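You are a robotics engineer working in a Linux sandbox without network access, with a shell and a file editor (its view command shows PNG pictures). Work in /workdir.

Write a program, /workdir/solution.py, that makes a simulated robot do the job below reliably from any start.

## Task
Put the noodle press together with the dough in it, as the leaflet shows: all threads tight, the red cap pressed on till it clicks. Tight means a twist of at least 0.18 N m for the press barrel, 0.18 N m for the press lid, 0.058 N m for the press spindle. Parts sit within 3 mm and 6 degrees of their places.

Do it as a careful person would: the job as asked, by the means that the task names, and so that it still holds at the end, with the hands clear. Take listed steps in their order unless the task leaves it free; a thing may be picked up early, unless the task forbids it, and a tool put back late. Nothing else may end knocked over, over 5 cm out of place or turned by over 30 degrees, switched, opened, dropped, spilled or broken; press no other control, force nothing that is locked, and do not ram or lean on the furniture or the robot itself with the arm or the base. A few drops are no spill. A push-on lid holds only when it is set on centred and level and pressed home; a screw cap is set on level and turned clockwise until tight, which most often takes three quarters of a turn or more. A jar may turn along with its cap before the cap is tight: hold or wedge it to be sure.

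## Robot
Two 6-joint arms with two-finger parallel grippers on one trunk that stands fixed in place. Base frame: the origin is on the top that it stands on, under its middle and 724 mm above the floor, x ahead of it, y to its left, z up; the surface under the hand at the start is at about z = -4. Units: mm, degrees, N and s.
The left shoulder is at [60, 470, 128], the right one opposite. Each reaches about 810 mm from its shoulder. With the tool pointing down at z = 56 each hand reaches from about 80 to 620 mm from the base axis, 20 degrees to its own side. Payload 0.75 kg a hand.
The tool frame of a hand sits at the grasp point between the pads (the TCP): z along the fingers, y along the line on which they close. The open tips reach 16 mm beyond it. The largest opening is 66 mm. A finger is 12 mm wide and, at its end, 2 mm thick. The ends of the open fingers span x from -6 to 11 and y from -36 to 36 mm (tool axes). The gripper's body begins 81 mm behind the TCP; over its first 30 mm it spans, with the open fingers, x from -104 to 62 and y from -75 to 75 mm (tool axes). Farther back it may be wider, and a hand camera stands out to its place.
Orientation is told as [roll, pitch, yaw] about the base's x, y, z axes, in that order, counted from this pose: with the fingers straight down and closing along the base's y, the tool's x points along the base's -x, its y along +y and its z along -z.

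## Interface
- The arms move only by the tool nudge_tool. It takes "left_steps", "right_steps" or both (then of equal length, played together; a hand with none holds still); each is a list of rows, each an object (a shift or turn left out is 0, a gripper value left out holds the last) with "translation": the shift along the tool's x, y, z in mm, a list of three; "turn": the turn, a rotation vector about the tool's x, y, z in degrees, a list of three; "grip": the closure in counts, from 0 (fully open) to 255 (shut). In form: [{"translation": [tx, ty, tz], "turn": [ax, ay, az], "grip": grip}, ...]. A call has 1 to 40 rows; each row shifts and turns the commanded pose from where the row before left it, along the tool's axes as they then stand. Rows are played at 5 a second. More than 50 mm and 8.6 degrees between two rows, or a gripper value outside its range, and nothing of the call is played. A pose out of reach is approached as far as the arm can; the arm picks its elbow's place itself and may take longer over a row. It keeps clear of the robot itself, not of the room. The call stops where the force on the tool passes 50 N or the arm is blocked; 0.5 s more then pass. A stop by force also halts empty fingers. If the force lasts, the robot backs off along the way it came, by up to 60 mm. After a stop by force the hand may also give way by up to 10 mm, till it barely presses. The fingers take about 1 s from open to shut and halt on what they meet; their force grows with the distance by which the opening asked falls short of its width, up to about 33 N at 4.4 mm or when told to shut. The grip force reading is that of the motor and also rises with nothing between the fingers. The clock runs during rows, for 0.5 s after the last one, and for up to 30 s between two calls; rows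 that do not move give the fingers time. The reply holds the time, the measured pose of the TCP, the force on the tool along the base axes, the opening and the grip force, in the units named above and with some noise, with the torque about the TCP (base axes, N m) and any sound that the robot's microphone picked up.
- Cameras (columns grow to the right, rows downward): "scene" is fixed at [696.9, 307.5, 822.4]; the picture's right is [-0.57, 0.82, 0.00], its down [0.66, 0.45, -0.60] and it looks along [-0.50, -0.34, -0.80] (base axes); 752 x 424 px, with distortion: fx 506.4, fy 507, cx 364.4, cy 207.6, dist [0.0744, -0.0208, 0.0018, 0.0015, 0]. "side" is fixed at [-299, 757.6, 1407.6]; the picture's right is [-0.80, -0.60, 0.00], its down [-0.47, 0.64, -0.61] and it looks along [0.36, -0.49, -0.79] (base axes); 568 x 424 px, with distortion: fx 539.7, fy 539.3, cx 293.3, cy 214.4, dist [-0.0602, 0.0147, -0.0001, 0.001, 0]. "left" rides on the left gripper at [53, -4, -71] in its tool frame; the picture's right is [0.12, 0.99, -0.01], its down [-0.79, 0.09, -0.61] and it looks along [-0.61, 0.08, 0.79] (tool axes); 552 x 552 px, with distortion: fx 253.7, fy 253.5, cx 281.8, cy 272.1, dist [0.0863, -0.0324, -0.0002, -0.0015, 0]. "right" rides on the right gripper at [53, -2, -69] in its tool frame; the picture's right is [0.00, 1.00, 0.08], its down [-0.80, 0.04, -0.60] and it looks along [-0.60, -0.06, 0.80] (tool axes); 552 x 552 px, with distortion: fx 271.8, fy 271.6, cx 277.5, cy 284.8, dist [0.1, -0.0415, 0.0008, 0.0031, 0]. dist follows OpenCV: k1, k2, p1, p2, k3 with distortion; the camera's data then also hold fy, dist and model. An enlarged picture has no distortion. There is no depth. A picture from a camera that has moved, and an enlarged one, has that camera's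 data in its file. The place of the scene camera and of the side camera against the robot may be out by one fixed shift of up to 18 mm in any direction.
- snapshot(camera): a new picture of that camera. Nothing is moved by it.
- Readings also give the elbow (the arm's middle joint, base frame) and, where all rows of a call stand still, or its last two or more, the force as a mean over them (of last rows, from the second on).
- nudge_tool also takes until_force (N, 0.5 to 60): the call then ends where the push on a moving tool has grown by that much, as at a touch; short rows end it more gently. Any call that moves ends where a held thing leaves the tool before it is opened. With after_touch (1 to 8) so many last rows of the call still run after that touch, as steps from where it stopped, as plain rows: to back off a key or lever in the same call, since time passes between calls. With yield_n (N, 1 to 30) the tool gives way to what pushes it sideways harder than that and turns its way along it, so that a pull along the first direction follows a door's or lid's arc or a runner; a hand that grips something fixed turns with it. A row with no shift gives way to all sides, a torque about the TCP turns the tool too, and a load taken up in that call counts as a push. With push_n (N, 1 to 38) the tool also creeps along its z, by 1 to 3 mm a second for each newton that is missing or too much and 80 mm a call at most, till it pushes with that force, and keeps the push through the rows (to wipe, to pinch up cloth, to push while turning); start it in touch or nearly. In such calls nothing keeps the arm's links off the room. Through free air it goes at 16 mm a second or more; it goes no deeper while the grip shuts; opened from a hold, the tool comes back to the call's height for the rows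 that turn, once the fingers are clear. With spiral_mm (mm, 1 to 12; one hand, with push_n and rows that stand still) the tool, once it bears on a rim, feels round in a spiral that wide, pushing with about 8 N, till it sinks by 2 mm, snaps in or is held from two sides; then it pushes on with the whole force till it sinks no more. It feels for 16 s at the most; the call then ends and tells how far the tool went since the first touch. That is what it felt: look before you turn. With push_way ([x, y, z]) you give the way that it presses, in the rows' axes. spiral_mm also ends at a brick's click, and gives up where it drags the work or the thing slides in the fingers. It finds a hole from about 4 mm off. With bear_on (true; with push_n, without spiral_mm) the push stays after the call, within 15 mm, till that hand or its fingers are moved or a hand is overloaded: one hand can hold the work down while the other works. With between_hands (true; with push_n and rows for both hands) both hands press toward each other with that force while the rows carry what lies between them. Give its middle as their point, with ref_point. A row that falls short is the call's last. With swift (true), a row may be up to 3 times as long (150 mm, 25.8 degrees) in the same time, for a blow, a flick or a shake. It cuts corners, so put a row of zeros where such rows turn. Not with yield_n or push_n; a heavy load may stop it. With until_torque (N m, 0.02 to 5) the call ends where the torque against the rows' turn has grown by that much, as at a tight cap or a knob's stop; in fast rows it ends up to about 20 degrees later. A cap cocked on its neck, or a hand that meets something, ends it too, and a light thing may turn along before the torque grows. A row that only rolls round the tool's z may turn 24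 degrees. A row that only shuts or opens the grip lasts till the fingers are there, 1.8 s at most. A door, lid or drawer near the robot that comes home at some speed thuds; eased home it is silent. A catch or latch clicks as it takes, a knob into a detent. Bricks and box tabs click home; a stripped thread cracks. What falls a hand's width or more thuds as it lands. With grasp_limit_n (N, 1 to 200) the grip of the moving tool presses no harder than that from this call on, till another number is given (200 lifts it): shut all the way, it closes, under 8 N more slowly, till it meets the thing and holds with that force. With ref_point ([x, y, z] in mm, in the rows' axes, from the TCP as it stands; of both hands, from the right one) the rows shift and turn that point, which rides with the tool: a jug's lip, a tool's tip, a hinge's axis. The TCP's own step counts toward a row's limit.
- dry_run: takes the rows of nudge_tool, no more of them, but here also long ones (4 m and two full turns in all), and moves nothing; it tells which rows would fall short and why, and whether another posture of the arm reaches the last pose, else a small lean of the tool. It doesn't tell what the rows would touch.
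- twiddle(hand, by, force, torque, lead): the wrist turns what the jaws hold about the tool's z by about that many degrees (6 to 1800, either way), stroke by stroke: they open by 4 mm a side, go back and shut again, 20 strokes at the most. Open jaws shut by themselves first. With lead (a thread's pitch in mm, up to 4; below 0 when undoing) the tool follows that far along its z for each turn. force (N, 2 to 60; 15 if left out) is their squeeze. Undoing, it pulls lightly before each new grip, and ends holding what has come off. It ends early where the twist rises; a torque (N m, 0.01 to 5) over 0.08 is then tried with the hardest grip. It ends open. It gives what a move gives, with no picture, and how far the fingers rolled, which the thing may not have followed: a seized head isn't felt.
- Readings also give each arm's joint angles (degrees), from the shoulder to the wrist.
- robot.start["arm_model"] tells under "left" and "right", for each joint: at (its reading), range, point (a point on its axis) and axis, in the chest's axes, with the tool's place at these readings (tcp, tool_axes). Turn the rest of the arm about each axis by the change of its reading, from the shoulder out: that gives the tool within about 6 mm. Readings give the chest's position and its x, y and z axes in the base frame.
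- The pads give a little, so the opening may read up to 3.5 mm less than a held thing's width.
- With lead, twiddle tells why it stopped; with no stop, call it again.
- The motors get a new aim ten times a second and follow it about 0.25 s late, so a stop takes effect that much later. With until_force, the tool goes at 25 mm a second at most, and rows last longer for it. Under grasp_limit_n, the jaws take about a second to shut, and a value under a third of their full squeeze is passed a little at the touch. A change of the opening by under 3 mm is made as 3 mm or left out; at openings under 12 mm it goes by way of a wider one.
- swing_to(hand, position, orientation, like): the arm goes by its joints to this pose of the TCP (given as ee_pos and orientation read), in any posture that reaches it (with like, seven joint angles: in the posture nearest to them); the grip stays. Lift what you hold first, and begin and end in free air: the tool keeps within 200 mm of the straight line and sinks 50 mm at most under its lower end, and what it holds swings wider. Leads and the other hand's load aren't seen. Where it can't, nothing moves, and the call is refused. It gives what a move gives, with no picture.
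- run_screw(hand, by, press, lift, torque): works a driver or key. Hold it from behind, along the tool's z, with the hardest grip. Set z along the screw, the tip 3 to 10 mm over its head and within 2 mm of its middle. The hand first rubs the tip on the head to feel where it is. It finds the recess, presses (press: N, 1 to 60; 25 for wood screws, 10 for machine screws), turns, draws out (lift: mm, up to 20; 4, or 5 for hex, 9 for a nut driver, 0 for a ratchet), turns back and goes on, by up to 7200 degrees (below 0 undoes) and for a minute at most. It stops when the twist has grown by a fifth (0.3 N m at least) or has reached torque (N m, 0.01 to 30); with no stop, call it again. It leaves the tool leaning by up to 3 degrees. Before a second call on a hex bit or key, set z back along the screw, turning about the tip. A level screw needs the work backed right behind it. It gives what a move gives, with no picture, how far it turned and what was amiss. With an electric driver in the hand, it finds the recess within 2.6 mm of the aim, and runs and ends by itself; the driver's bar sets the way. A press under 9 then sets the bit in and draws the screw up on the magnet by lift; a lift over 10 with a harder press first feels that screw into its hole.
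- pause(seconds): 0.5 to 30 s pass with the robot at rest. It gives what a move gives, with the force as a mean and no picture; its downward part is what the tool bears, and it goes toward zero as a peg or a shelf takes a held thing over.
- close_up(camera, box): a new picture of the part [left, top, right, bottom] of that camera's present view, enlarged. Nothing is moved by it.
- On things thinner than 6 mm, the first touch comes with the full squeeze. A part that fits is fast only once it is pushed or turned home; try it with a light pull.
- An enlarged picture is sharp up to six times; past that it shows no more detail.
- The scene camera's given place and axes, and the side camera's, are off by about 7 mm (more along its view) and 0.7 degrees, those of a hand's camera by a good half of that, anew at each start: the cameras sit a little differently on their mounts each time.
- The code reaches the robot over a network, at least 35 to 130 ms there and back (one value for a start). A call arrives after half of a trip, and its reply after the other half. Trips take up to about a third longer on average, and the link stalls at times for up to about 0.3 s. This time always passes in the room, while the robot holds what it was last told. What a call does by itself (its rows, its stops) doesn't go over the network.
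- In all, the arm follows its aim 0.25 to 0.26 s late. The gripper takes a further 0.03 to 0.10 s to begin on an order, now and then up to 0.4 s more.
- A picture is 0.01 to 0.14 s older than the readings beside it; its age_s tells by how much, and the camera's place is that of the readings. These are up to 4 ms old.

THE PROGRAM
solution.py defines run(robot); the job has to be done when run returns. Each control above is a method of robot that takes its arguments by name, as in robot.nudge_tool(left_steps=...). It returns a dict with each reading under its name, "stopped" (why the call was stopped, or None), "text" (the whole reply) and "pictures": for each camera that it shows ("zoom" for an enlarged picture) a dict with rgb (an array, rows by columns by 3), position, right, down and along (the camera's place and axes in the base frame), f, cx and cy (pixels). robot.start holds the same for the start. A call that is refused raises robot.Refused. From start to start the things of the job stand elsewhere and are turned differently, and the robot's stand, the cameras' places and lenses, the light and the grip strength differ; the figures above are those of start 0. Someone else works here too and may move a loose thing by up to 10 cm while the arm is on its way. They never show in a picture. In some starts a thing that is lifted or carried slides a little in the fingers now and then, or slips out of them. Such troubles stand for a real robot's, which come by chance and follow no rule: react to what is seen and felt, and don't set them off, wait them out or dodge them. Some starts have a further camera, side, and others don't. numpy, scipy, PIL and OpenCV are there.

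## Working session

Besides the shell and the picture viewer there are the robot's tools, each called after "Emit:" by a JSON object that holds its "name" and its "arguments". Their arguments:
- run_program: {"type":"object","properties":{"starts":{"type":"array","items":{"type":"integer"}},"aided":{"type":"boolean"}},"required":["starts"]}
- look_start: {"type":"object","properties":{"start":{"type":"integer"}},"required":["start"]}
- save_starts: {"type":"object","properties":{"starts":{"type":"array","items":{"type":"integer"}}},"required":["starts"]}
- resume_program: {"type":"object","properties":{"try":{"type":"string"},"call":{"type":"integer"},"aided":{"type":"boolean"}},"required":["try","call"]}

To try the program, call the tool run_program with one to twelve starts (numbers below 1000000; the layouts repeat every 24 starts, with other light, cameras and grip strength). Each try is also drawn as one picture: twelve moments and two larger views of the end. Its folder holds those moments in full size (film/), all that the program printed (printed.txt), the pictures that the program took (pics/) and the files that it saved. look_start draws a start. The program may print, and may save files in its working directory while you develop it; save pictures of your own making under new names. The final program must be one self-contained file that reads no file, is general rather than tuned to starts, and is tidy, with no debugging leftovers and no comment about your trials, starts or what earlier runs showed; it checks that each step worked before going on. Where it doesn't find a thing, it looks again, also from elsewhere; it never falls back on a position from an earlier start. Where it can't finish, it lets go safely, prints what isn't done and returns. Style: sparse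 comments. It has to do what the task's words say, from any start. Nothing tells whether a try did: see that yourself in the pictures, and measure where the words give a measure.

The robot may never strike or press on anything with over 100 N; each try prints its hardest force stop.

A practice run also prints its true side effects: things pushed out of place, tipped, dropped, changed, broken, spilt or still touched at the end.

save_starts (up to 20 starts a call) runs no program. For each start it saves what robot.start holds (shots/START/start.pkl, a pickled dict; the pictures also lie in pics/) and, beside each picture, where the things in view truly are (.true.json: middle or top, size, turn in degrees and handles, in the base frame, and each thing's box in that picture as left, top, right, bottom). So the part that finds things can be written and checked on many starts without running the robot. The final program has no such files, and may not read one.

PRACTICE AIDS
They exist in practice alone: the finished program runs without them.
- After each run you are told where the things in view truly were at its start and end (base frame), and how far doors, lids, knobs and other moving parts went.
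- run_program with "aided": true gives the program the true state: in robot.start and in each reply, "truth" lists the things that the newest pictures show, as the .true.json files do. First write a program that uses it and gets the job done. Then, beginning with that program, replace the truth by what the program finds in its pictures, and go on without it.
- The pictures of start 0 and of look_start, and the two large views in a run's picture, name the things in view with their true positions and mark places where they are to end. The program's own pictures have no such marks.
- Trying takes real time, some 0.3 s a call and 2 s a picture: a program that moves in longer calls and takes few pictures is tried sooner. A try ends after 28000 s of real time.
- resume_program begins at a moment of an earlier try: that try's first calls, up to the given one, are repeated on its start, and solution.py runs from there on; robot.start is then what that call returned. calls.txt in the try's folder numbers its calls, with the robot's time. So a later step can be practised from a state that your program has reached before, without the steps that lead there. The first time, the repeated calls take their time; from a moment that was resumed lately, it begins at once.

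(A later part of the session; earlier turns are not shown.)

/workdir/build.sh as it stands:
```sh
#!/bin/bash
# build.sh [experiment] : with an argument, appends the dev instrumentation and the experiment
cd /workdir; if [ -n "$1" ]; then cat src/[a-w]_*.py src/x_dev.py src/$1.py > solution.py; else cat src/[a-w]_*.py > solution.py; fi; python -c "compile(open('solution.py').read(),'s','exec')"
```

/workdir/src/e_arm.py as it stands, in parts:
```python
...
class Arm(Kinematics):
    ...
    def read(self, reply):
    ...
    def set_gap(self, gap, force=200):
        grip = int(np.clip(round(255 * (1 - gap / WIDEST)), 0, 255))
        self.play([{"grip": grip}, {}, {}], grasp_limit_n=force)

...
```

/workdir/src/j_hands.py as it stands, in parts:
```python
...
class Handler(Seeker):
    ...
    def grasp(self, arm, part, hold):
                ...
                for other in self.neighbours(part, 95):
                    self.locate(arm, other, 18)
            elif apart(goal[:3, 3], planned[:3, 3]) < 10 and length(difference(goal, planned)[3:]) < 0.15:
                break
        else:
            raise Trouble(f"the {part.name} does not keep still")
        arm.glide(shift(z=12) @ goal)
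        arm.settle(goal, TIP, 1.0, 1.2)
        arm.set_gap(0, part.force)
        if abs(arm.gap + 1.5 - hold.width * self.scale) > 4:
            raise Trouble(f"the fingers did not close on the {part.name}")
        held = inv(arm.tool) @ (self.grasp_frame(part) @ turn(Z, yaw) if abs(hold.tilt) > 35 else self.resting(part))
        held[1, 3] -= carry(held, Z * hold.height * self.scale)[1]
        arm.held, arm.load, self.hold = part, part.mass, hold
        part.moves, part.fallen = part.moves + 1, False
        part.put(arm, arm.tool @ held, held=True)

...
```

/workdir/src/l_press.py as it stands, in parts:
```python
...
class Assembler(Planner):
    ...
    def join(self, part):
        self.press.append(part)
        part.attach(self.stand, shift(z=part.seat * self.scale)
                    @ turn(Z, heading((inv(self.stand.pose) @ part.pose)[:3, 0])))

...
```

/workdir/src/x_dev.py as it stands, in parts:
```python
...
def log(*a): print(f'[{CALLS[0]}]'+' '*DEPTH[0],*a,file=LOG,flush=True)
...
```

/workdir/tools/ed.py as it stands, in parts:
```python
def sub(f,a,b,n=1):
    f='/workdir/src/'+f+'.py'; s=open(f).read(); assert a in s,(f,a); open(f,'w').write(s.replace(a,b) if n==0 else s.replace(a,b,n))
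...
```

```bash
cd /workdir && cat src/l_press.py src/m_job.py src/x_dev.py; cat tools/rs.py tools/lg.sh tools/ed.py tools/p.sh
```

```text
# ---------------------------------------------------------------- fitting parts to the press

FIRST_ROLL, LAST_ROLL = -160.0, 160.0


class Assembler(Planner):
    """Fits parts to the press with the right hand."""

    def rolled(self, pose, roll):
        """The turn about the vertical that gives the tool at this pose this roll of the wrist."""
        return heading(pose[:3, 3] - self.right.shoulder) + 180 - roll - heading(pose[:3, 0])

    def carrying(self, height, roll):
        """The tool's pose that puts the held part on the press's axis at this height."""
        pose, grip = self.stand.pose @ shift(z=height * self.scale), inv(self.right.held.pose) @ self.right.tool
        return pose @ turn(Z, self.rolled(frame(pose @ grip, pose[:3, 3]), roll)) @ grip

    def offset(self, part):
        """How far the part is from the press's axis, and how far above its seat."""
        x, y, z = carry(inv(self.stand.pose), part.pose[:3, 3])
        return math.hypot(x, y), z - part.seat * self.scale

    def offer(self, roll, across):
        """Bring the held part to just above where it enters the press."""
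        arm, part = self.right, self.right.held
        self.travel(arm, arm.joints_for(self.carrying(part.entry + 22, roll) @ shift(x=-12 - part.width / 3), 0))
        self.check_held(arm)
        self.check_press(self.right)
        if part is self.handle:
            pose = self.carrying(part.entry, roll) @ inv(arm.tool) @ part.pose
            roll += wrapped(heading(pose[:3, 0]) - heading(self.spindle.pose[:3, 0]), 90)
        for attempt in range(1, 5):
            arm.glide(self.carrying(part.entry + 14, roll))
            arm.settle(self.carrying(part.entry + 4, roll), (inv(arm.tool) @ part.pose)[:3, 3], across, 2)
            if self.locate_press(arm, 2) and self.measure_held(arm) and self.offset(part)[0] < across + 0.3 * attempt:
                return roll
        raise Trouble(f"the {part.name} could not be lined up")

    def insert(self, part):
        arm, roll = self.right, FIRST_ROLL if part.twist else 115 * (part is self.handle)
        if part is self.cap:
            roll = np.clip(wrapped(180 + wrapped(self.rolled(self.handle.pose, 90), 180)), -155, 155)
        roll = self.offer(roll, {self.dough: 0.9, self.handle: 0.5, self.cap: 0.5}.get(part, 0.7))
        height = {self.dough: part.entry - part.tips + 4, self.die: part.seat - 1, self.handle: part.seat - 2,
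                  self.spindle: part.entry - 8, self.cap: part.entry - 4}.get(part, part.seat + 3)
        arm.glide(self.carrying(height, roll), 3, free=False)
        if part.twist:
            return self.first_stroke()
        if part is self.dough and self.offset(part)[0] > 0.5:
            arm.glide(self.carrying(height + 9, roll), 6, free=False)
            arm.settle(self.carrying(height, roll), (inv(arm.tool) @ part.pose)[:3, 3], 0.5, 2)
        if part is self.cap:
            arm.clicked = False
            self.press_home(30)
        self.let_go(arm, arm.gap + 7 if part is self.piston else self.opening(self.hold))
        if part in (self.dough, self.cap):
            part.put(arm, self.stand.pose @ shift(z=part.seat * self.scale))

    def press_home(self, most):
        for force in range(6, most + 1, 4):
            self.right.bear(force)
            if self.right.clicked:
                return self.right.bear(force + 3)

    def push_cap(self):
        """Press on the cap's dome with both fingertips, which cannot slide off as a grip can."""
        arm = self.right
        goal = self.hand_at(self.stand.pose, Hold(self.cap.seat + self.cap.height, 0, aside=3.7))
        goal = goal @ turn(Z, -self.rolled(goal, math.degrees(arm.q[5])))
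        arm.glide(shift(z=18) @ goal)
        arm.set_gap(6)
        arm.settle(shift(z=5) @ goal, TIP, 0.8, 2)
        arm.glide(shift(z=-2) @ goal, 3, free=False)
        self.press_home(58)
        arm.bear(0)
        arm.glide(shift(z=25) @ goal, 8)
        arm.set_gap(36)
        if not arm.clicked:
            raise Trouble("the cap did not click")

    def look_on_press(self, part):
        """Come over the press and see whether the part is on it."""
        arm, seat = self.right, self.stand.pose @ shift(z=part.seat * self.scale)
        pose = self.hand_at(self.stand.pose, Hold(max(part.seat + part.height, part.entry) + 30, 0))
        self.park(self.left)
        self.travel(arm, arm.joints_for(pose @ turn(Z, -self.rolled(pose, 0)), 0))
        self.check_press(self.right)
        if part.lost:
            part.put(arm, seat)
        if part.lost or self.on_press(part):
            part.lost = not self.locate(arm, part, 15)

    def seated(self, part, slack=2):
        """Whether the part is seen in its place; the camera judges less well along its line of sight."""
        self.check_press(self.right)
        if not self.locate(self.right, part, 8):
            part.lost = part.fallen = True
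            raise Trouble(f"the {part.name} is not on the press")
        miss = self.middle(part) - self.middle(part, self.stand.pose @ shift(z=part.seat * self.scale))
        ray = unit(self.middle(part) - self.right.camera[:3, 3])
        log('SEAT', part.name, miss, 'across %.2f along %.2f tilt %.1f' % (length(np.cross(miss, ray)), miss @ ray, tilt_of(part.pose)))
        slack += 2.5 * (part is self.dough)
        return length(np.cross(miss, ray)) < slack and abs(miss @ ray) < 7 and tilt_of(part.pose) < 5

    def join(self, part):
        self.press.append(part)
        part.attach(self.stand, shift(z=part.seat * self.scale)
                    @ turn(Z, heading((inv(self.stand.pose) @ part.pose)[:3, 0])))

    def roll_to(self, roll, pace, **options):
        """Roll the wrist by pace degrees a row; true if the twist stopped it."""
        aim = self.right.aim
        rows = 1 + int(abs(roll - math.degrees(aim[5])) / pace)
        return self.twist(np.linspace(aim, np.r_[aim[:5], math.radians(roll)], rows + 1)[1:], **options)

    def twist(self, aims, **options):
        try:
            self.right.steer(aims, still=0, **options)
        except Trouble:
            if "torque" not in self.right.reply["stopped"]:
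                raise
            return True
        return False

    def first_stroke(self):
        """Turn the held part about its own axis, however it sits in the fingers, till its thread has taken."""
        arm, part = self.right, self.right.held
        height = part.seat + self.offset(part)[1] / self.scale
        path = np.array([arm.joints_for(self.carrying(height, roll), math.radians(roll))
                         for roll in np.linspace(FIRST_ROLL, LAST_ROLL, 40)])
        arm.bear(5)
        self.twist(path[1:] - path[0] + arm.aim, until_torque=0.1)

    def regrip(self, part, roll, tips, width, force=200):
        arm = self.right
        part.put(arm, part.pose)
        arm.held, arm.load = None, 0.0
        arm.bear(0)
        arm.set_gap(width * self.scale + 16)
        self.roll_to(roll, 23)
        if not self.locate(arm, part, 5):
            raise Trouble(f"the {part.name} is not on the press")
        goal = self.hand_at(self.resting(part), Hold(tips, width, aside=0))
        goal = goal @ turn(Z, -self.rolled(goal, roll))
        miss = arm.miss(goal, TIP)
        if length(miss[:2]) > 1.0 or abs(miss[2]) > 2 or length(miss[3:5]) > 0.015:
            arm.glide(shift(z=9 - min(miss[2], 0)) @ goal, 6)
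            arm.settle(goal, TIP, 1.0, 1.5)
        arm.set_gap(0, force)
        part.put(arm, part.pose, held=True)

    def screw(self, part):
        """Turn the part down, stroke by stroke; gives the torque reading of turning it freely."""
        arm, readings = self.right, [0.13]
        for stroke in range(8):
            self.regrip(part, FIRST_ROLL, part.tips, part.width, 14 if part is self.spindle else 200)
            arm.bear(5)
            if self.roll_to(LAST_ROLL, 15 if stroke < 2 else 8, until_torque=0.035 + part.twist / 3):
                break
            readings.append(arm.reply["right_moment"][2])
        return np.median(readings)

    def tighten(self, part, free):
        """Turn on in small steps, pressing down so that the stand stays, till the twist is well over that asked."""
        arm = self.right
        tips, width = (3, 62) if part is self.lid else (part.tips, part.width)
        for push in (5, 8, 3) if part is self.spindle else (11, 17, 7):
            self.regrip(part, np.clip(math.degrees(arm.q[5]), FIRST_ROLL, 120), tips, width)
            arm.bear(push)
            twists = [0.0]
            while len(twists) < 20 and np.mean(twists[-2:]) < 0.05 + 1.6 * part.twist:
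                self.roll_to(math.degrees(arm.aim[5]) + 1.2, 3)
                twists.append(arm.reply["right_moment"][2] - free)
            if np.convolve(twists, [0.5, 0.5]).max() > 0.03 + 1.3 * part.twist:
                arm.held = part
                return self.let_go(arm, min(WIDEST, width * self.scale + 16))
        raise Trouble(f"the {part.name} is not tight")


# ---------------------------------------------------------------- the job

class Job(Assembler):
    attempts = 0

    def prepare(self):
        for arm in self.arms:
            if arm.mount is arm.given_mount:
                self.attempts += 1
                arm.follow([np.radians([-35 * arm.side, 0, 90, 0, 90, 50 * (self.attempts // 3 % 3)])], 40)
                calibrate_mount(arm)
        for _ in range(3):
            self.survey(with_board=True)
            rough = [arm for arm in self.arms if self.calibration.count(arm) < 4]
            if not rough:
                break
            for arm in rough:
                self.orbit(arm)
        self.need(*self.parts)
        self.fixtures = [carry(self.spindle.pose, ring(40, 0, 12)), carry(self.handle.pose, ring(50, 0, 12))]

    def need(self, *parts):
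        for part in parts:
            if part.lost:
                raise Trouble(f"the {part.name} was not found")

    def fit(self, part):
        if len(self.press) == 1 and not self.on_press(part):
            self.need(self.stand)
            self.place_stand()
        if part.lost or self.stand.lost or self.on_press(part):
            self.look_on_press(part)
        self.need(part)
        if not self.on_press(part) or not (part.twist or self.seated(part, 4 if part is self.cap else 2)):
            if not self.on_press(part):
                self.bring(part)
            self.take(self.right, part, self.usual_hold(part))
            self.insert(part)
        if part.twist:
            self.tighten(part, self.screw(part))
        if part is self.cap and not self.right.clicked and self.seated(part, 4):
            self.push_cap()
        if not self.seated(part):
            raise Trouble(f"the {part.name} is not in its place")
        self.join(part)

    def come_clear(self):
        """Set down what is held and lift both hands away."""
        for arm in sorted(self.arms, key=lambda a: a.tool[2, 3]):
            part = arm.held
            if part and not self.measure_held(arm):
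                part.put(arm, shift(z=self.level - self.cloud(part)[:, 2].min()) @ part.pose)
                arm.held, arm.load, part.lost, part.fallen = None, 0.0, True, True
            arm.bear(0)
            if not arm.held:
                arm.set_gap(min(WIDEST, arm.gap + 12))
            hand = self.hand_cloud(arm)
            arm.follow([self.raised(arm, arm.q, hand, min(carry(arm.tool, hand)[:, 2].min() + 45, 290))], 8)
            if arm.held:
                self.put_away(arm)
            self.park(arm)

    def persist(self, step, *parts):
        for attempt in range(7):
            try:
                if attempt:
                    self.come_clear()
                    self.survey()
                return step(*parts)
            except Trouble as trouble:
                print("Setback:", trouble)
        raise Trouble("too many setbacks")


def run(robot):
    job = Job(robot)
    try:
        job.persist(job.prepare)
        for part in job.parts[1:]:
            job.persist(job.fit, part)
        print("The noodle press is assembled.")
    except Trouble:
        print("Not done:", ", ".join(part.name for part in job.parts if part not in job.press), "not fitted.")
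    try:
        job.come_clear()
    except Trouble as trouble:
        print("The hands may not be clear:", trouble)

# ---- dev instrumentation
import pickle,time,os,functools,traceback
np.set_printoptions(precision=2,suppress=True,linewidth=200)
LOG=open('log.txt','w'); FITS=open('fits.pkl','wb'); DEPTH=[0]; CALLS=[0]; NP=[0]; W=[None]; TRUTH={}; T0=time.time()
def log(*a): print(f'[{CALLS[0]}]'+' '*DEPTH[0],*a,file=LOG,flush=True)
def show(x):
    if isinstance(x,(Part,Arm)): return x.name
    if isinstance(x,np.ndarray) and x.shape==(4,4): return f'<{x[:3,3].round(1)} z{(x[:2,2]*57.3).round(1)} h{heading(x[:3,0]):.0f}>'
    if isinstance(x,(float,np.floating)): return f'{x:.2f}'
    if isinstance(x,(tuple,list)): return '('+','.join(show(y) for y in x[:6])+')'
    return str(x)[:70]
def trace(cls,*names):
    for n in names:
        if not hasattr(cls,n): continue
        def mk(f,n):
            def g(self,*a,**k):
                log(n,*map(show,a)); DEPTH[0]+=1
                try: r=f(self,*a,**k)
                except Trouble as e: log('!!',e); raise
                finally: DEPTH[0]-=1
                if r is not None: log(' ->',n,show(r))
                return r
            return g
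        setattr(cls,n,mk(getattr(cls,n),n))
class Spy:
    def __init__(self,r): self.r=r; self.start=r.start; self.Refused=r.Refused; self.see(r.start)
    def see(self,x):
        for t in x.get('truth') or []:
            o=TRUTH.get(t['name']); TRUTH[t['name']]=t
            if o and t['name']!='napkin' and (length(np.subtract(o['centre'],t['centre']))>1.5 or abs(wrapped(o['yaw']-t['yaw']))>2 or abs(o['tilt']-t['tilt'])>1): log('TRUE',t['name'].split()[-1],t['centre'],t['yaw'],t['tilt'],{k:v for k,v in t.items() if k not in('name','centre','size','yaw','tilt','foot_top_z','box')} or '')
    def __getattr__(self,n):
        def f(**k):
            x=getattr(self.r,n)(**k); CALLS[0]+=1; self.see(x)
            extra=[l for l in x['text'].split('\n') if l and not l.startswith(('left_','right_','t:','chest','hardest','stops so','left joints','right joints'))] if n not in('close_up','snapshot') else []
            if extra: log('##',n,' | '.join(extra))
            return x
        return f
def true(name): return [t for n,t in TRUTH.items() if name in n][0]
def overlay(view,bodies,others,tag):
    im=np.ascontiguousarray(((view.rgb[:,:,::-1]/255.)**.8*255).astype(np.uint8))
    for b in bodies:
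        for u in outline(view,b,[o for o in [*bodies,*others] if o is not b],9)[1]: cv2.circle(im,tuple(np.rint(u*16).astype(int).tolist()),15,(0,255,0),-1,cv2.LINE_AA,4)
    im=im[::-1,::-1].copy(); cv2.putText(im,f'{CALLS[0]} {tag}',(4,540),0,.7,(0,255,255),2); NP[0]+=1
    cv2.imwrite(f'o{CALLS[0]:04d}.jpg',im,[1,85])
_fr=fit_rigid
def fit_rigid(views,bodies,centre,spread,others=()):
    f=_fr(views,bodies,centre,spread,others)
    v=views[-1]; nm=lambda b:([k for k,x in globals().items() if x is b.solids] or ['?'])[0]
    pickle.dump(dict(call=CALLS[0],jpg=cv2.imencode('.jpg',v.rgb[:,:,::-1],[1,97])[1],free=cv2.imencode('.png',v.free)[1],f=v.f,c=v.centre,pose=v.pose,support=f.support,centre=centre,spread=spread,
        first=[(nm(b),b.pose,b.scale) for b in bodies],bodies=[(nm(b),b.pose,b.scale) for b in f.bodies],others=[(nm(b),b.pose,b.scale) for b in others]),FITS); FITS.flush()
    log(f'fit s={f.support:.2f} n={f.count}',f.x*np.repeat([1,57.3],3),show(f.bodies[-1].pose)); overlay(views[-1],f.bodies,others,f'{f.support:.2f}')
    return f
_settle=Arm.settle
def settle(self,goal,point,*a,**k):
    n=CALLS[0]; r=_settle(self,goal,point,*a,**k); log('settle',r,CALLS[0]-n,self.miss(goal,point)*np.repeat([1,57.3],3)); return r
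Arm.settle=settle
def state(a): r=a.reply; return f"{show(a.tool)} F{r.get(a.name+'_mean force',r[a.name+'_contact_force'])} M{r[a.name+'_moment']} gap {a.gap} {r[a.name+'_gripper_force']}N"
_glide=Arm.glide
def glide(self,goal,*a,**k):
    _glide(self,goal,*a,**k); log('glide miss',self.miss(goal,TIP)[:3],state(self))
Arm.glide=glide
_sg=Arm.set_gap
def set_gap(self,*a,**k): _sg(self,*a,**k); log('gap',show(a),state(self))
Arm.set_gap=set_gap
_mh=Watcher.measure_held
def mh(self,arm,*a):
    r=_mh(self,arm,*a); log('held',r,arm.held and show(inv(arm.tool)@arm.held.pose)); return r
Watcher.measure_held=mh
def save(w,tag):
    d=dict(w={k:v for k,v in vars(w).items() if isinstance(v,(np.ndarray,float,int)) or k=='fixtures'},press=[p.name for p in w.press],
      arms=[{k:(v.name if isinstance(v,Part) else v) for k,v in vars(a).items() if k not in('robot','reply')} for a in w.arms],
      parts=[({k:v for k,v in vars(p).items() if k in('moves','lost','fallen','misses')},p.anchor and (p.anchor[0].name,*p.anchor[1:])) for p in w.parts],bases=[p.base and p.base[1] for p in w.parts],
      cal=([(s[0].name,*s[1:]) for s in w.calibration.sightings],w.calibration.scale,w.calibration.board),start={k:v for k,v in START[0].items() if k!='pictures'})
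    pickle.dump(d,open(f'state_{tag}.pkl','wb')); log('SAVED',tag,'call',CALLS[0],'real',round(time.time()-T0))
START=[None]
def load(cls,robot,path):
    d=pickle.load(open(path,'rb')); robot.start=START[0]=dict(d['start'],pictures={a['name']:a['lens'] for a in d['arms']}); w=cls(robot)
    vars(w).update(d['w']); w.press=[getattr(w,n) for n in d['press']]
    for a,v in zip(w.arms,d['arms']): vars(a).update(v); a.held=a.held and getattr(w,a.held)
    for p,(v,an) in zip(w.parts,d['parts']): vars(p).update(v); p.anchor=an and (getattr(w,an[0]),*an[1:])
    for p,b in zip(w.parts,d.get('bases',[])): p.base=None if b is None else (w.stand,b)
    c=w.calibration; c.sightings=[(getattr(w,s[0]),*s[1:]) for s in d['cal'][0]]; c.scale,c.board=d['cal'][1:]
    return w
trace(Job,'take','slide_stand','push_cap','set_down','let_go','locate','locate_press','offer','regrip','screw','tighten','seated','survey','orbit','fit','move','come_clear','insert','press_home','look_on_press','place_stand')
def rep(w,k):
    a=w.right; log(k,'q5 %.1f lag %.2f z %.1f'%(np.degrees(a.q[5]),np.degrees(a.aim[5]-a.q[5]),a.tool[2,3]),a.reply['right_contact_force'],a.reply['right_moment'][2],a.reply['t'],round(time.time()-T0))
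def tr(w,*ps):
    w.right.robot.snapshot(camera='scene'); s=true('stand')
    for p in ps: t=true(p.name); log('TT',p.name,'off',np.subtract(t['centre'],s['centre'])[:2],'tilt',t['tilt'],'dz %.1f'%(t['foot_top_z'][0]-s['foot_top_z'][0]-p.seat*true('board')['size'][0]/820),'stand',s['centre'],s['yaw'])
def after(cls,n,h):
    f=getattr(cls,n)
    def g(self,*a,**k): r=f(self,*a,**k); h(self,*a); return r
    setattr(cls,n,g)
after(Job,'twist',lambda w,*a:rep(w,'twist'))
after(Job,'join',lambda w,p:(tr(w,p),save(w,p.name)))
after(Job,'prepare',lambda w:(log('scale %.3f %.3f level %.1f'%(w.scale,true('board')['size'][0]/820,w.level),true('stand')['foot_top_z'],show(w.board)),save(w,'ready')))
after(Job,'choose_site',lambda w:log('site',w.site))
_find=Seeker.find
def find(w,p,shots):
    global fit_rigid
    keep,fit_rigid=fit_rigid,_fr; F=[]; f0=w.finds; w.finds=lambda *a:[F.append(x) or x for x in f0(*a)]
    try: _find(w,p,shots)
    finally: fit_rigid=keep; del w.finds
    t=true(p.name); e=lambda x:apart(w.middle(p,x[1]),t['centre'])
    log('find',p.name,'LOST' if p.lost else (w.middle(p)-t['centre']).round(),'' if p.lost else 'tilt %.0f/%s'%(tilt_of(p.pose),t['tilt']),'marks %.2f %.2f'%tuple(max([x[0] for x in F if (e(x)<40)==k] or [0]) for k in(1,0)),round(time.time()-T0))
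Seeker.find=find
_run=run
def run(robot):
    START[0]=robot.start
    try: _run(Spy(robot))
    except Exception: log(traceback.format_exc()); print(traceback.format_exc()[-400:])
    print('calls',CALLS[0],'real',round(time.time()-T0))
"""rs.py RUN : one summary block per start"""
import sys,glob,re
for d in sorted(glob.glob(f'/workdir/runs/{sys.argv[1]}*')):
    try: L=open(d+'/log.txt').read().split('\n')
    except OSError: print(d,'no log'); continue
    s=int(re.findall(r'start(\d+)',d)[0]); P=open(d+'/printed.txt').read()
    seats=[l.split()[2] for l in L if ' TT ' in l]
    T=open(d+'/calls.txt').read().strip().split('\n')[-1].split()
    print(f'== {s} (L{s%24})','OK' if 'is assembled' in P else 'FAIL after '+str(seats[-1:]),T[0],'calls',T[1],'s')
    last=None; ctx=''; n=0
    for l in L:
        m=re.match(r'\[(\d+)\]\s*(.*)',l)
        if not m:
            if 'Error' in l: print('   ',l[:150])
            continue
        c,t=m.groups()
        if t.startswith(('take','set_down','insert','screw','tighten','come_clear','survey','look_on','slide','push_cap')): ctx=' '.join(t.split('<')[0].split('(')[0].split()[:3])
        if t.startswith('take'): thing=t.split()[2]
        if t.startswith('set_down'): ctx+=' '+thing
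        if t.startswith('!!') and (c,t)!=last:
            last=c,t; n+=1
            if n<=8: print('   ',c,ctx,'|',re.sub(r'the \w+ arm was stopped: stopped in | \(\w+ hand\)| \(the readings.*|; the commanded.*','',t[3:]))
        if t.startswith('##') and 'heard' in t and 'snap' not in t and 'left the tool' not in t: print('   ',c,ctx,'|',t[3:60])
#!/bin/bash
# lg.sh RUN_START from to [grep -v pattern]
awk -F'[][]' -v a=$2 -v b=$3 '$2>=a && $2<=b' /workdir/runs/${1/_/_start}/log.txt | grep -v "${4:-XXXX}" | sed 's/ (the readings.*//; s/; the commanded.*//; s/\] \+/] /; s/  */ /g' | uniq | cut -c1-${W:-150}
def sub(f,a,b,n=1):
    f='/workdir/src/'+f+'.py'; s=open(f).read(); assert a in s,(f,a); open(f,'w').write(s.replace(a,b) if n==0 else s.replace(a,b,n))
def between(f,a,b,new):
    f='/workdir/src/'+f+'.py'; s=open(f).read(); i=s.index(a); j=s.index(b,i+1) if b else len(s); open(f,'w').write(s[:i]+new+s[j:])
cd /workdir/tools; export OMP_NUM_THREADS=1; (python $1 $(seq 0 11) >/tmp/a 2>&1 & python $1 $(seq 12 23) >/tmp/b 2>&1; wait; cat /tmp/a /tmp/b)
```

```bash
cd /workdir && grep -h "gap (0" runs/026_start*/log.txt | awk '{print $(NF-1), $NF}' | tr '\n' ';' ; echo; grep -h "gap (0,3" runs/02[45]_start*/log.txt | awk '{print $(NF-1), $NF}' | tr '\n' ';'; echo; grep -h "^\[[0-9]*\] scale" runs/02[456]_start*/log.txt | cut -c1-60; cat src/d_fit.py
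```

```text
50.4 33.1N;32.5 3.2N;31.8 11.0N;32.5 4.1N;30.8 1.6N;31.5 11.2N;32.5 3.2N;33.2 2.2N;30.8 11.6N;31.1 3.1N;31.5 4.8N;31.1 2.1N;32.5 3.4N;33.9 2.4N;33.9 1.9N;32.5 3.7N;32.2 3.7N;34.3 1.6N;30.1 3.7N;34.6 1.9N;33.9 1.6N;32.5 3.2N;31.5 2.5N;32.2 4.4N;32.5 3.5N;32.5 3.3N;34.6 1.7N;31.8 12.9N;30.1 3.2N;31.5 4.2N;32.2 3.6N;32.5 3.9N;50.6 32.7N;34.9 2.4N;32.6 0.2N;33.3 6.9N;32.6 11.0N;33.9 3.7N;33.0 2.1N;33.3 12.7N;33.6 13.4N;34.6 2.8N;34.6 2.5N;33.0 11.7N;32.6 6.3N;33.0 2.6N;34.2 2.0N;34.2 2.0N;34.2 2.0N;31.4 7.3N;31.4 0.6N;34.2 1.4N;31.0 9.1N;34.6 2.1N;34.2 11.0N;35.8 1.4N;33.3 13.5N;34.6 2.6N;34.9 2.2N;32.0 1.3N;32.6 3.6N;
31.4 2.6N;32.6 11.7N;34.0 2.1N;33.2 10.9N;33.2 12.4N;34.0 3.2N;37.3 2.4N;33.8 0.4N;32.3 7.9N;33.3 2.4N;33.3 12.1N;35.8 1.8N;32.5 12.0N;35.3 2.7N;
[67] scale 0.933 0.932 level 12.0 [11.0, 79.0] <[306.   -7.4
[61] scale 0.970 0.961 level 10.7 [11.0, 82.0] <[343.7  -4. 
[61] scale 0.966 0.971 level 7.4 [10.0, 82.0] <[326.6 -43.4 
[61] scale 0.940 0.943 level 13.1 [11.0, 81.0] <[335.1  18.3
[61] scale 0.944 0.948 level 10.1 [4.0, 74.0] <[347.1 -33.1 
[73] scale 0.948 0.938 level 6.2 [5.0, 75.0] <[264.9  -9.1  
[61] scale 0.943 0.949 level 8.7 [6.0, 76.0] <[311.1  -2.3  
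[67] scale 0.987 0.996 level 6.0 [5.0, 79.0] <[350.6 -28.   
[81] scale 0.958 0.954 level 4.7 [2.0, 73.0] <[376.3 -72.6  
[61] scale 0.940 0.940 level 10.1 [7.0, 76.0] <[354.  -33.1 
[61] scale 0.946 0.949 level 7.5 [3.0, 73.0] <[345.4 -55.4  
[61] scale 0.972 0.971 level 14.3 [12.0, 83.0] <[360.9 -29.7
[61] scale 0.944 0.948 level 9.8 [4.0, 74.0] <[345.4 -33.1  
[61] scale 0.946 0.949 level 6.6 [3.0, 73.0] <[345.4 -55.4  


# ---------------------------------------------------------------- fitting shapes to edges

class View:
    """A picture without distortion, with the camera's pose and a mask of what the fingers leave free."""

    def __init__(self, rgb, f, centre, pose, free=None):
        self.rgb, self.f, self.centre, self.pose = rgb, f, np.array(centre, float), pose
        self.free = np.ones(rgb.shape[:2], np.uint8) if free is None else free
        self.log = np.log(rgb.astype(np.float32) + 25)
        self.blurs = {}

    @property
    def eye(self):
        return self.pose[:3, 3]

    def project(self, points):
        p = (np.asarray(points, float) - self.eye) @ self.pose[:3, :3]
        return p[..., :2] / np.maximum(p[..., 2:], 1e-3) * self.f + self.centre

    def rays(self, pixels):
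        p = (np.asarray(pixels, float) - self.centre) / self.f
        return np.concatenate([p, np.ones_like(p[..., :1])], axis=-1) @ self.pose[:3, :3].T

    def on_level(self, pixels, z):
        rays = self.rays(pixels)
        return self.eye + rays * (z - self.eye[2]) / np.minimum(rays[..., 2:], -1e-3)

    def shows(self, points):
        return lookup(self.free, self.project(points)) > 0

    def pixel_size(self, point):
        return float((point - self.eye) @ self.pose[:3, 2]) / self.f

    def blurred(self, sigma):
        if sigma not in self.blurs:
            self.blurs[sigma] = cv2.GaussianBlur(self.log, (0, 0), sigma)
        return self.blurs[sigma]

    def slants(self, sigma):
        """At each pixel, the doubled angle of the edge there as a vector, short where the edge is faint."""
        if -sigma not in self.blurs:
            dy, dx = np.gradient(self.blurred(0.7 * sigma), axis=(0, 1))
            power = (dx * dx + dy * dy).sum(2, keepdims=True) + (0.04 / sigma) ** 2
            field = np.dstack([(dx * dx - dy * dy).sum(2), (2 * dx * dy).sum(2)]) / power
            self.blurs[-sigma] = cv2.GaussianBlur(field, (0, 0), 0.7 * sigma) * self.free[..., None]
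        return self.blurs[-sigma]

    def normals(self, points, tangents):
        return unit(self.project(points + 0.01 * tangents) - self.project(points))[:, ::-1] * [1, -1]

    def likeness(self, points, normals, sigma):
        """From -1 to 1, how well the edges at these points agree with the given normals."""
        nx, ny = normals.T
        found = lookup(self.slants(sigma), self.project(points))
        return (found * np.c_[nx * nx - ny * ny, 2 * nx * ny]).sum(-1).mean(-1)

    def crossings(self, pixels, normals, reach, most=8):
        """Offsets and strengths of the sharp edges met along each normal."""
        pitch = max(1, round(reach / 14))
        offsets = np.arange(-math.ceil(reach / pitch) - 3, math.ceil(reach / pitch) + 4) * pitch
        line = pixels[:, None] + offsets[:, None] * normals[:, None]
        image, aside = self.blurred(0.6 * pitch), normals[:, None, ::-1] * [pitch, -pitch]
        profile = np.mean([cv2.remap(image, np.float32(line + k * aside), None, cv2.INTER_LINEAR,
                                     borderMode=cv2.BORDER_REPLICATE) for k in (-3, -1.5, 0, 1.5, 3)], axis=0)
        slope = np.gradient(profile, axis=1)
        tint = slope - slope.mean(axis=2, keepdims=True)
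        slope = np.sqrt((slope ** 2 + 3 * tint ** 2).mean(axis=2))
        sharp = slope - cv2.erode(slope, np.ones((1, 7), np.uint8))
        left, mid, right = slope[:, :-2], slope[:, 1:-1], slope[:, 2:]
        peak = (mid > left) & (mid >= right) & (lookup(self.free, line[:, 1:-1]) > 0)
        strength = peak * sharp[:, 1:-1] ** 2 / (sharp[:, 1:-1] ** 2 + 0.018 ** 2)
        at = offsets[1:-1] + peak * pitch * (right - left) / np.maximum(2 * (2 * mid - left - right), 1e-9)
        best = np.argsort(-strength, axis=1)[:, :most]
        return np.take_along_axis(at, best, 1), np.take_along_axis(strength, best, 1)


def lookup(image, pixels):
    u, v = np.moveaxis(np.rint(np.clip(pixels, -1, 1e5)).astype(int), -1, 0)
    inside = (u >= 0) & (v >= 0) & (u < image.shape[1]) & (v < image.shape[0])
    return image[v * inside, u * inside] * inside.reshape(inside.shape + (1,) * (image.ndim - 2))


def outline(view, body, others=(), spacing=6.0):
    """The body's unhidden edge points, with their pixels and their normals in the picture."""
    step = max(0.8, spacing * abs(view.pixel_size(body.pose[:3, 3])))
    points, tangents, spot = body.edges(view.eye, step)
    seen = view.shows(points)
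    for other in others:
        seen[seen] = ~other.hides(points[seen] + 0.3 * unit(view.eye - points[seen]), view.eye)
    return points[seen], view.project(points[seen]), view.normals(points[seen], tangents[seen]), spot[seen]


def agreement(view, bodies, shifts, sigma, others=(), most=120):
    """How well the bodies' outline agrees with the view's edges, for each of many shifts."""
    points, _, normals, _ = map(np.concatenate, zip(*[outline(view, body, [*bodies[:k], *bodies[k + 1:], *others])
                                                      for k, body in enumerate(bodies)]))
    if len(points) < 10:
        return np.zeros(len(shifts))
    some = np.linspace(0, len(points) - 1, min(most, len(points))).astype(int)
    return view.likeness(points[some] + shifts[:, None], normals[some], sigma)


def likeliest(view, guesses, shifts, others=()):
    """The guess, a list of bodies, that agrees best with the view when moved by one of the evenly spaced shifts."""
    pitch = length(shifts[1] - shifts[0]) / abs(view.pixel_size(guesses[0][-1].pose[:3, 3]))
    sigma = np.clip(round(1.6 * pitch) / 2, 1, 8)
    marks = np.array([agreement(view, bodies, shifts, sigma, others) for bodies in guesses])
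    which, where = np.unravel_index(np.argmax(marks), marks.shape)
    return [Body(body.solids, shift(*shifts[where]) @ body.pose, body.scale) for body in guesses[which]]


def level_grid(reach, pitch):
    steps = np.arange(-math.ceil(reach / pitch), math.ceil(reach / pitch) + 1) * pitch
    return np.stack(np.meshgrid(steps, steps, [0.0]), -1).reshape(-1, 3)


class Fit:
    """Finds the x, within spread of zero, for which the bodies place(x) lie best on the views' edges."""

    def __init__(self, views, place, spread, others=(), rounds=(1, 0.5, 0.2, 0.05), paired=False):
        self.views, self.place, self.others, self.paired = views, place, list(others), paired
        self.spread = np.array(spread, float)
        self.u = np.zeros(len(spread))
        self.support, self.count = 0.0, 0
        self.random = np.random.default_rng(0)
        for share in rounds:
            self.improve(share)
        self.x = self.u * self.spread
        self.bodies = place(self.x)
        self.pose = self.bodies[0].pose

    def measure(self, share):
        bodies = self.place(self.u * self.spread)
        nudged = [self.place((self.u + 1e-3 * e) * self.spread) for e in np.eye(len(self.u))]
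        for k, body in enumerate(bodies):
            for view in [self.views[k]] if self.paired else self.views:
                points, pixels, normals, _ = outline(view, body, bodies[:k] + bodies[k + 1:] + self.others)
                if len(points) < 5:
                    continue
                local = carry(inv(body.pose), points) / body.scale
                slope = np.array([((view.project(carry(b[k].pose, local * b[k].scale)) - pixels) * normals).sum(1)
                                  for b in nudged]).T * 1e3
                wobble = share * math.sqrt((slope ** 2).sum(1).mean())
                blur = max(0.7, 0.2 * wobble, body.solids[0].rough / view.pixel_size(points.mean(0)))
                at, strength = view.crossings(pixels, normals, min(max(2.5 * wobble + 3, 3 * blur), 60))
                yield slope / blur, at / blur, strength

    def improve(self, share):
        found = list(self.measure(share))
        if not found:
            self.support, self.count = 0.0, 0
            return
        slope, at, strength = map(np.concatenate, zip(*found))
        size = len(self.u)
        trust = min(0.5, 80 / len(at))

        def match(steps, width):
            return strength * np.exp(-0.5 * ((at - (steps @ slope.T)[..., None]) / width) ** 2)

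        def merit(steps, width):
            return trust * match(steps, width).max(2).sum(1) - 0.25 * ((self.u + steps) ** 2).sum(1)

        steps = self.random.normal(0, share, (150 if share > 0.1 else 5, size))
        steps = np.vstack([np.zeros(size), steps[np.argsort(-merit(steps, 2.0))[:11]]])
        for width in (2.0, 2.0, 1.6, 1.3, 1.0, 1.0, 1.0):
            weights = match(steps, width)
            weights /= weights.sum(2, keepdims=True) + 0.25
            total = weights.sum(2)
            stiffness = trust * (slope.T * total[:, None]) @ slope
            pull = trust * (weights * at).sum(2) @ slope - 0.5 * self.u
            steps = np.linalg.solve(stiffness + 0.5 * np.eye(size), pull[..., None])[..., 0]
        best = int(np.argmax(merit(steps, 1.0)))
        self.u = self.u + steps[best]
        self.support, self.count = float(match(steps[best:best + 1], 1.5).max(2).mean()), len(at)
        self.covariance = np.linalg.inv(stiffness[best] + 0.01 * np.eye(size)) * np.outer(self.spread, self.spread)


def fit_rigid(views, bodies, centre, spread, others=()):
    """Fit the bodies as one, shifting them along and turning them about the axes of centre."""
    def motion(x):
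        return centre @ moved(np.eye(4), x) @ inv(centre)

    return Fit(views, lambda x: [Body(b.solids, motion(x) @ b.pose, b.scale) for b in bodies], spread, others,
               rounds=(1, 0.6, 0.3, 0.12, 0.05))
```

```bash
cd /workdir && python - <<'E'
import re,glob
for f in sorted(glob.glob('runs/02[456]_start*/log.txt')):
    L=open(f).read().split('\n'); out=[]
    for i,l in enumerate(L):
        if 'gap (0,3' in l:
            s=[' '.join(l.split()[-2:])]
            for m in L[i+1:i+40]:
                if 'glide miss' in m: s.append(' '.join(m.split()[-2:]))
                if ' gap (' in m or len(s)>3: break
            out.append(' > '.join(s))
    print(f[5:17],' | '.join(out[:12]))
E
```

```text
024_start63/ 31.4 2.6N > 32.2 3.4N > 32.2 3.7N > 32.2 4.6N | 32.6 11.7N > 32.9 3.9N > 32.9 4.1N > 32.9 4.5N
024_start64/ 
024_start65/ 
024_start66/ 
025_start67/ 
025_start68/ 34.0 2.1N > 34.0 2.1N > 34.0 2.7N > 34.2 2.9N | 33.2 10.9N > 33.4 4.2N > 33.4 3.9N > 33.4 3.7N
025_start69/ 33.2 12.4N > 33.4 4.8N > 33.2 4.5N > 33.4 4.8N | 34.0 3.2N > 34.0 3.3N > 34.0 2.9N > 34.0 2.8N
025_start70/ 37.3 2.4N > 37.3 2.0N > 37.3 2.4N > 37.4 2.2N | 33.8 0.4N > 34.5 4.6N > 34.5 4.8N > 34.5 4.4N
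025_start71/ 
025_start72/ 32.3 7.9N > 32.3 5.1N > 32.3 4.5N > 32.3 4.0N | 33.3 2.4N > 33.3 2.8N > 33.3 2.7N > 33.3 2.6N
025_start73/ 33.3 12.1N > 33.3 4.7N > 33.3 5.0N > 33.3 5.2N | 35.8 1.8N > 35.8 1.7N > 35.8 1.8N > 35.8 1.6N
025_start74/ 32.5 12.0N > 33.4 4.8N > 33.4 4.3N > 33.4 4.5N | 35.3 2.7N > 35.4 3.0N > 35.4 3.1N > 35.4 2.9N
026_start67/ 32.5 3.2N > 32.5 4.0N > 32.5 4.2N | 31.8 11.0N > 32.2 4.5N > 32.2 4.6N | 32.5 4.1N > 32.5 3.8N > 32.5 3.8N | 30.8 1.6N | 31.5 11.2N > 31.8 5.0N > 31.8 4.6N | 33.2 2.2N > 33.6 3.1N > 33.6 2.1N | 30.8 11.6N | 31.1 3.1N | 31.5 4.8N > 31.8 4.9N > 31.8 4.8N | 31.1 2.1N | 32.5 3.4N > 32.5 4.2N > 32.5 3.9N | 33.9 2.4N > 33.9 2.4N > 33.9 1.0N
026_start73/ 34.9 2.4N > 34.9 2.4N > 34.9 1.9N | 32.6 0.2N > 33.6 3.5N > 33.6 4.6N | 33.3 6.9N > 33.6 5.0N > 33.6 4.9N | 32.6 11.0N > 33.3 5.0N > 33.3 4.6N | 33.0 2.1N > 33.6 4.3N > 33.6 4.3N | 33.3 12.7N > 33.6 4.3N > 33.6 4.4N | 33.6 13.4N > 33.6 4.2N > 33.6 3.9N | 34.6 2.8N > 34.6 2.2N > 34.6 3.1N | 33.0 11.7N > 33.0 4.0N > 33.0 4.1N | 32.6 6.3N > 32.6 3.5N > 32.6 4.5N | 33.0 2.6N > 33.0 3.7N > 33.0 2.4N | 34.2 2.0N > 34.2 2.2N > 34.2 2.1N
```

```bash
cd /workdir && grep -H " TT \(dough\|piston\|die\)" runs/02[45]_start*/log.txt | cut -c6-110; grep -H "SEAT dough" runs/02[45]_start*/log.txt | cut -c6-130; grep -h DROP runs/026_start*/log.txt | cut -c1-110 | head -50
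```

```text
024_start63/log.txt:[209]  TT die off [ 0. -1.] tilt 0 dz -0.2 stand [364.0, -128.0, 45.0] -40.0
024_start63/log.txt:[375]  TT dough off [1. 1.] tilt 0 dz -0.5 stand [363.0, -127.0, 45.0] -44.0
024_start63/log.txt:[419]  TT piston off [0. 0.] tilt 0 dz -1.1 stand [363.0, -127.0, 45.0] -44.0
025_start68/log.txt:[173]  TT die off [0. 0.] tilt 0 dz 0.4 stand [322.0, -96.0, 40.0] 124.0
025_start68/log.txt:[311]  TT dough off [-1.  1.] tilt 0 dz -0.0 stand [322.0, -96.0, 40.0] 119.0
025_start68/log.txt:[351]  TT piston off [0. 1.] tilt 0 dz -0.9 stand [322.0, -96.0, 40.0] 119.0
025_start69/log.txt:[216]  TT die off [0. 0.] tilt 0 dz 0.6 stand [225.0, -71.0, 41.0] 20.0
025_start69/log.txt:[332]  TT dough off [0. 0.] tilt 0 dz 0.1 stand [224.0, -73.0, 41.0] 15.0
025_start69/log.txt:[374]  TT piston off [1. 0.] tilt 0 dz -1.3 stand [224.0, -73.0, 41.0] 15.0
025_start70/log.txt:[186]  TT die off [0. 1.] tilt 0 dz 0.3 stand [282.0, -111.0, 42.0] -75.0
025_start70/log.txt:[338]  TT dough off [0. 0.] tilt 0 dz 0.3 stand [282.0, -109.0, 42.0] -78.0
025_start70/log.txt:[362]  TT piston off [0. 0.] tilt 0 dz -0.5 stand [282.0, -109.0, 42.0] -78.0
025_start71/log.txt:[299]  TT die off [-1.  0.] tilt 0 dz 0.2 stand [414.0, -193.0, 37.0] 55.0
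025_start72/log.txt:[125]  TT die off [0. 1.] tilt 0 dz 0.2 stand [369.0, -118.0, 42.0] -6.0
025_start72/log.txt:[226]  TT dough off [0. 1.] tilt 0 dz -0.2 stand [370.0, -122.0, 42.0] -15.0
025_start72/log.txt:[268]  TT piston off [0. 1.] tilt 0 dz -1.2 stand [370.0, -122.0, 42.0] -15.0
025_start73/log.txt:[168]  TT die off [0. 1.] tilt 0 dz 0.6 stand [416.0, -193.0, 38.0] -49.0
025_start73/log.txt:[264]  TT dough off [-4.  0.] tilt 0 dz 0.1 stand [413.0, -197.0, 38.0] -55.0
025_start73/log.txt:[320]  TT piston off [0. 0.] tilt 0 dz -0.3 stand [413.0, -197.0, 38.0] -55.0
025_start74/log.txt:[176]  TT die off [-1. -1.] tilt 0 dz 0.0 stand [264.0, -106.0, 47.0] 5.0
025_start74/log.txt:[293]  TT dough off [ 1. -1.] tilt 0 dz -0.7 stand [262.0, -109.0, 47.0] -13.0
025_start74/log.txt:[333]  TT piston off [-1.  0.] tilt 0 dz -1.2 stand [262.0, -109.0, 47.0] -13.0
024_start63/log.txt:[374]   SEAT dough [ 0.51  0.3  -0.06] across 0.55 along 0.22 tilt 0.0
025_start68/log.txt:[310]   SEAT dough [-1.28 -0.14 -0.02] across 1.28 along -0.19 tilt 0.0
025_start69/log.txt:[331]   SEAT dough [-0.27 -0.65  0.  ] across 0.68 along -0.18 tilt 0.0
025_start70/log.txt:[337]   SEAT dough [-0.78 -0.64 -0.22] across 1.04 along -0.01 tilt 0.0
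025_start72/log.txt:[225]   SEAT dough [-0.29 -0.07  0.11] across 0.27 along -0.17 tilt 0.0
025_start73/log.txt:[263]   SEAT dough [-3.5   0.06  0.03] across 3.42 along -0.76 tilt 0.0
025_start74/log.txt:[292]   SEAT dough [ 1.11 -1.53 -0.34] across 1.91 along 0.16 tilt 0.0
[99] DROP 0 [ 1.38 -0.22] arm moved 0.42
[112] DROP 1 [ 0.17 -0.27] arm moved 1.01
[128] DROP 2 [1.15 0.25] arm moved 0.48
[171] DROP 3 [ 1.98 -0.72] arm moved 0.28
[185] DROP 0 [ 0.13 -0.32] arm moved 1.15
[276] DROP 1 [1.24 0.61] arm moved 0.61
[336] DROP 2 [0.77 1.  ] arm moved 1.13
[351] DROP 3 [-0.17  0.07] arm moved 0.37
[365] DROP 0 [ 1.65 -0.1 ] arm moved 0.53
[378] DROP 1 [1.17 0.38] arm moved 0.67
[392] DROP 2 [ 2.43 -0.67] arm moved 0.87
[457] DROP 3 [-0.06  0.36] arm moved 0.66
[471] DROP 0 [0.11 0.19] arm moved 1.47
[484] DROP 1 [0.39 0.9 ] arm moved 0.37
[498] DROP 2 [0.96 0.28] arm moved 0.46
[513] DROP 3 [0.65 0.24] arm moved 0.47
[527] DROP 0 [1.59 0.63] arm moved 1.29
[542] DROP 1 [ 0.84 -0.1 ] arm moved 0.67
[584] DROP 2 [0.56 0.57] arm moved 0.36
[599] DROP 3 [ 1.38 -0.85] arm moved 0.82
[100] DROP 0 [ 2.32 -0.19] arm moved 0.97
[113] DROP 1 [0.93 0.56] arm moved 0.99
[127] DROP 2 [1.2  1.05] arm moved 1.59
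[142] DROP 3 [ 1.15 -0.75] arm moved 2.11
[156] DROP 0 [0.71 0.57] arm moved 0.70
[169] DROP 1 [1.09 0.11] arm moved 0.15
[183] DROP 2 [ 0.96 -0.01] arm moved 0.27
[198] DROP 3 [0.58 0.23] arm moved 0.86
[212] DROP 0 [ 0.56 -0.5 ] arm moved 0.33
[227] DROP 1 [1.66 0.05] arm moved 1.02
[241] DROP 2 [1.16 0.4 ] arm moved 0.31
[260] DROP 3 [0.69 0.37] arm moved 0.54
[274] DROP 0 [-0.42 -0.29] arm moved 0.39
[343] DROP 1 [ 0.82 -0.6 ] arm moved 0.61
[412] DROP 2 [ 0.69 -0.46] arm moved 0.18
[427] DROP 3 [-0.16  0.88] arm moved 0.73
[441] DROP 0 [ 0.36 -0.02] arm moved 0.91
[454] DROP 1 [-0.75 -0.06] arm moved 1.33
[472] DROP 2 [0.24 1.46] arm moved 1.53
[487] DROP 3 [0.93 0.39] arm moved 0.34
```

```bash
cd /workdir && cp -r src bak/src2 && cd tools && python - <<'E'
from ed import *
sub('j_hands','''        arm.set_gap(0, part.force)
        if abs(arm.gap + 1.5 - hold.width * self.scale) > 4:
''','''        width = hold.width * self.scale
        arm.set_gap(width - 5.5 if part is self.dough else 0, part.force)
        if not -5.5 - 3 * (part is self.dough) < arm.gap - width < 2.5:
''')
E
cd .. && ./build.sh xx
```

```text
(no output)
```

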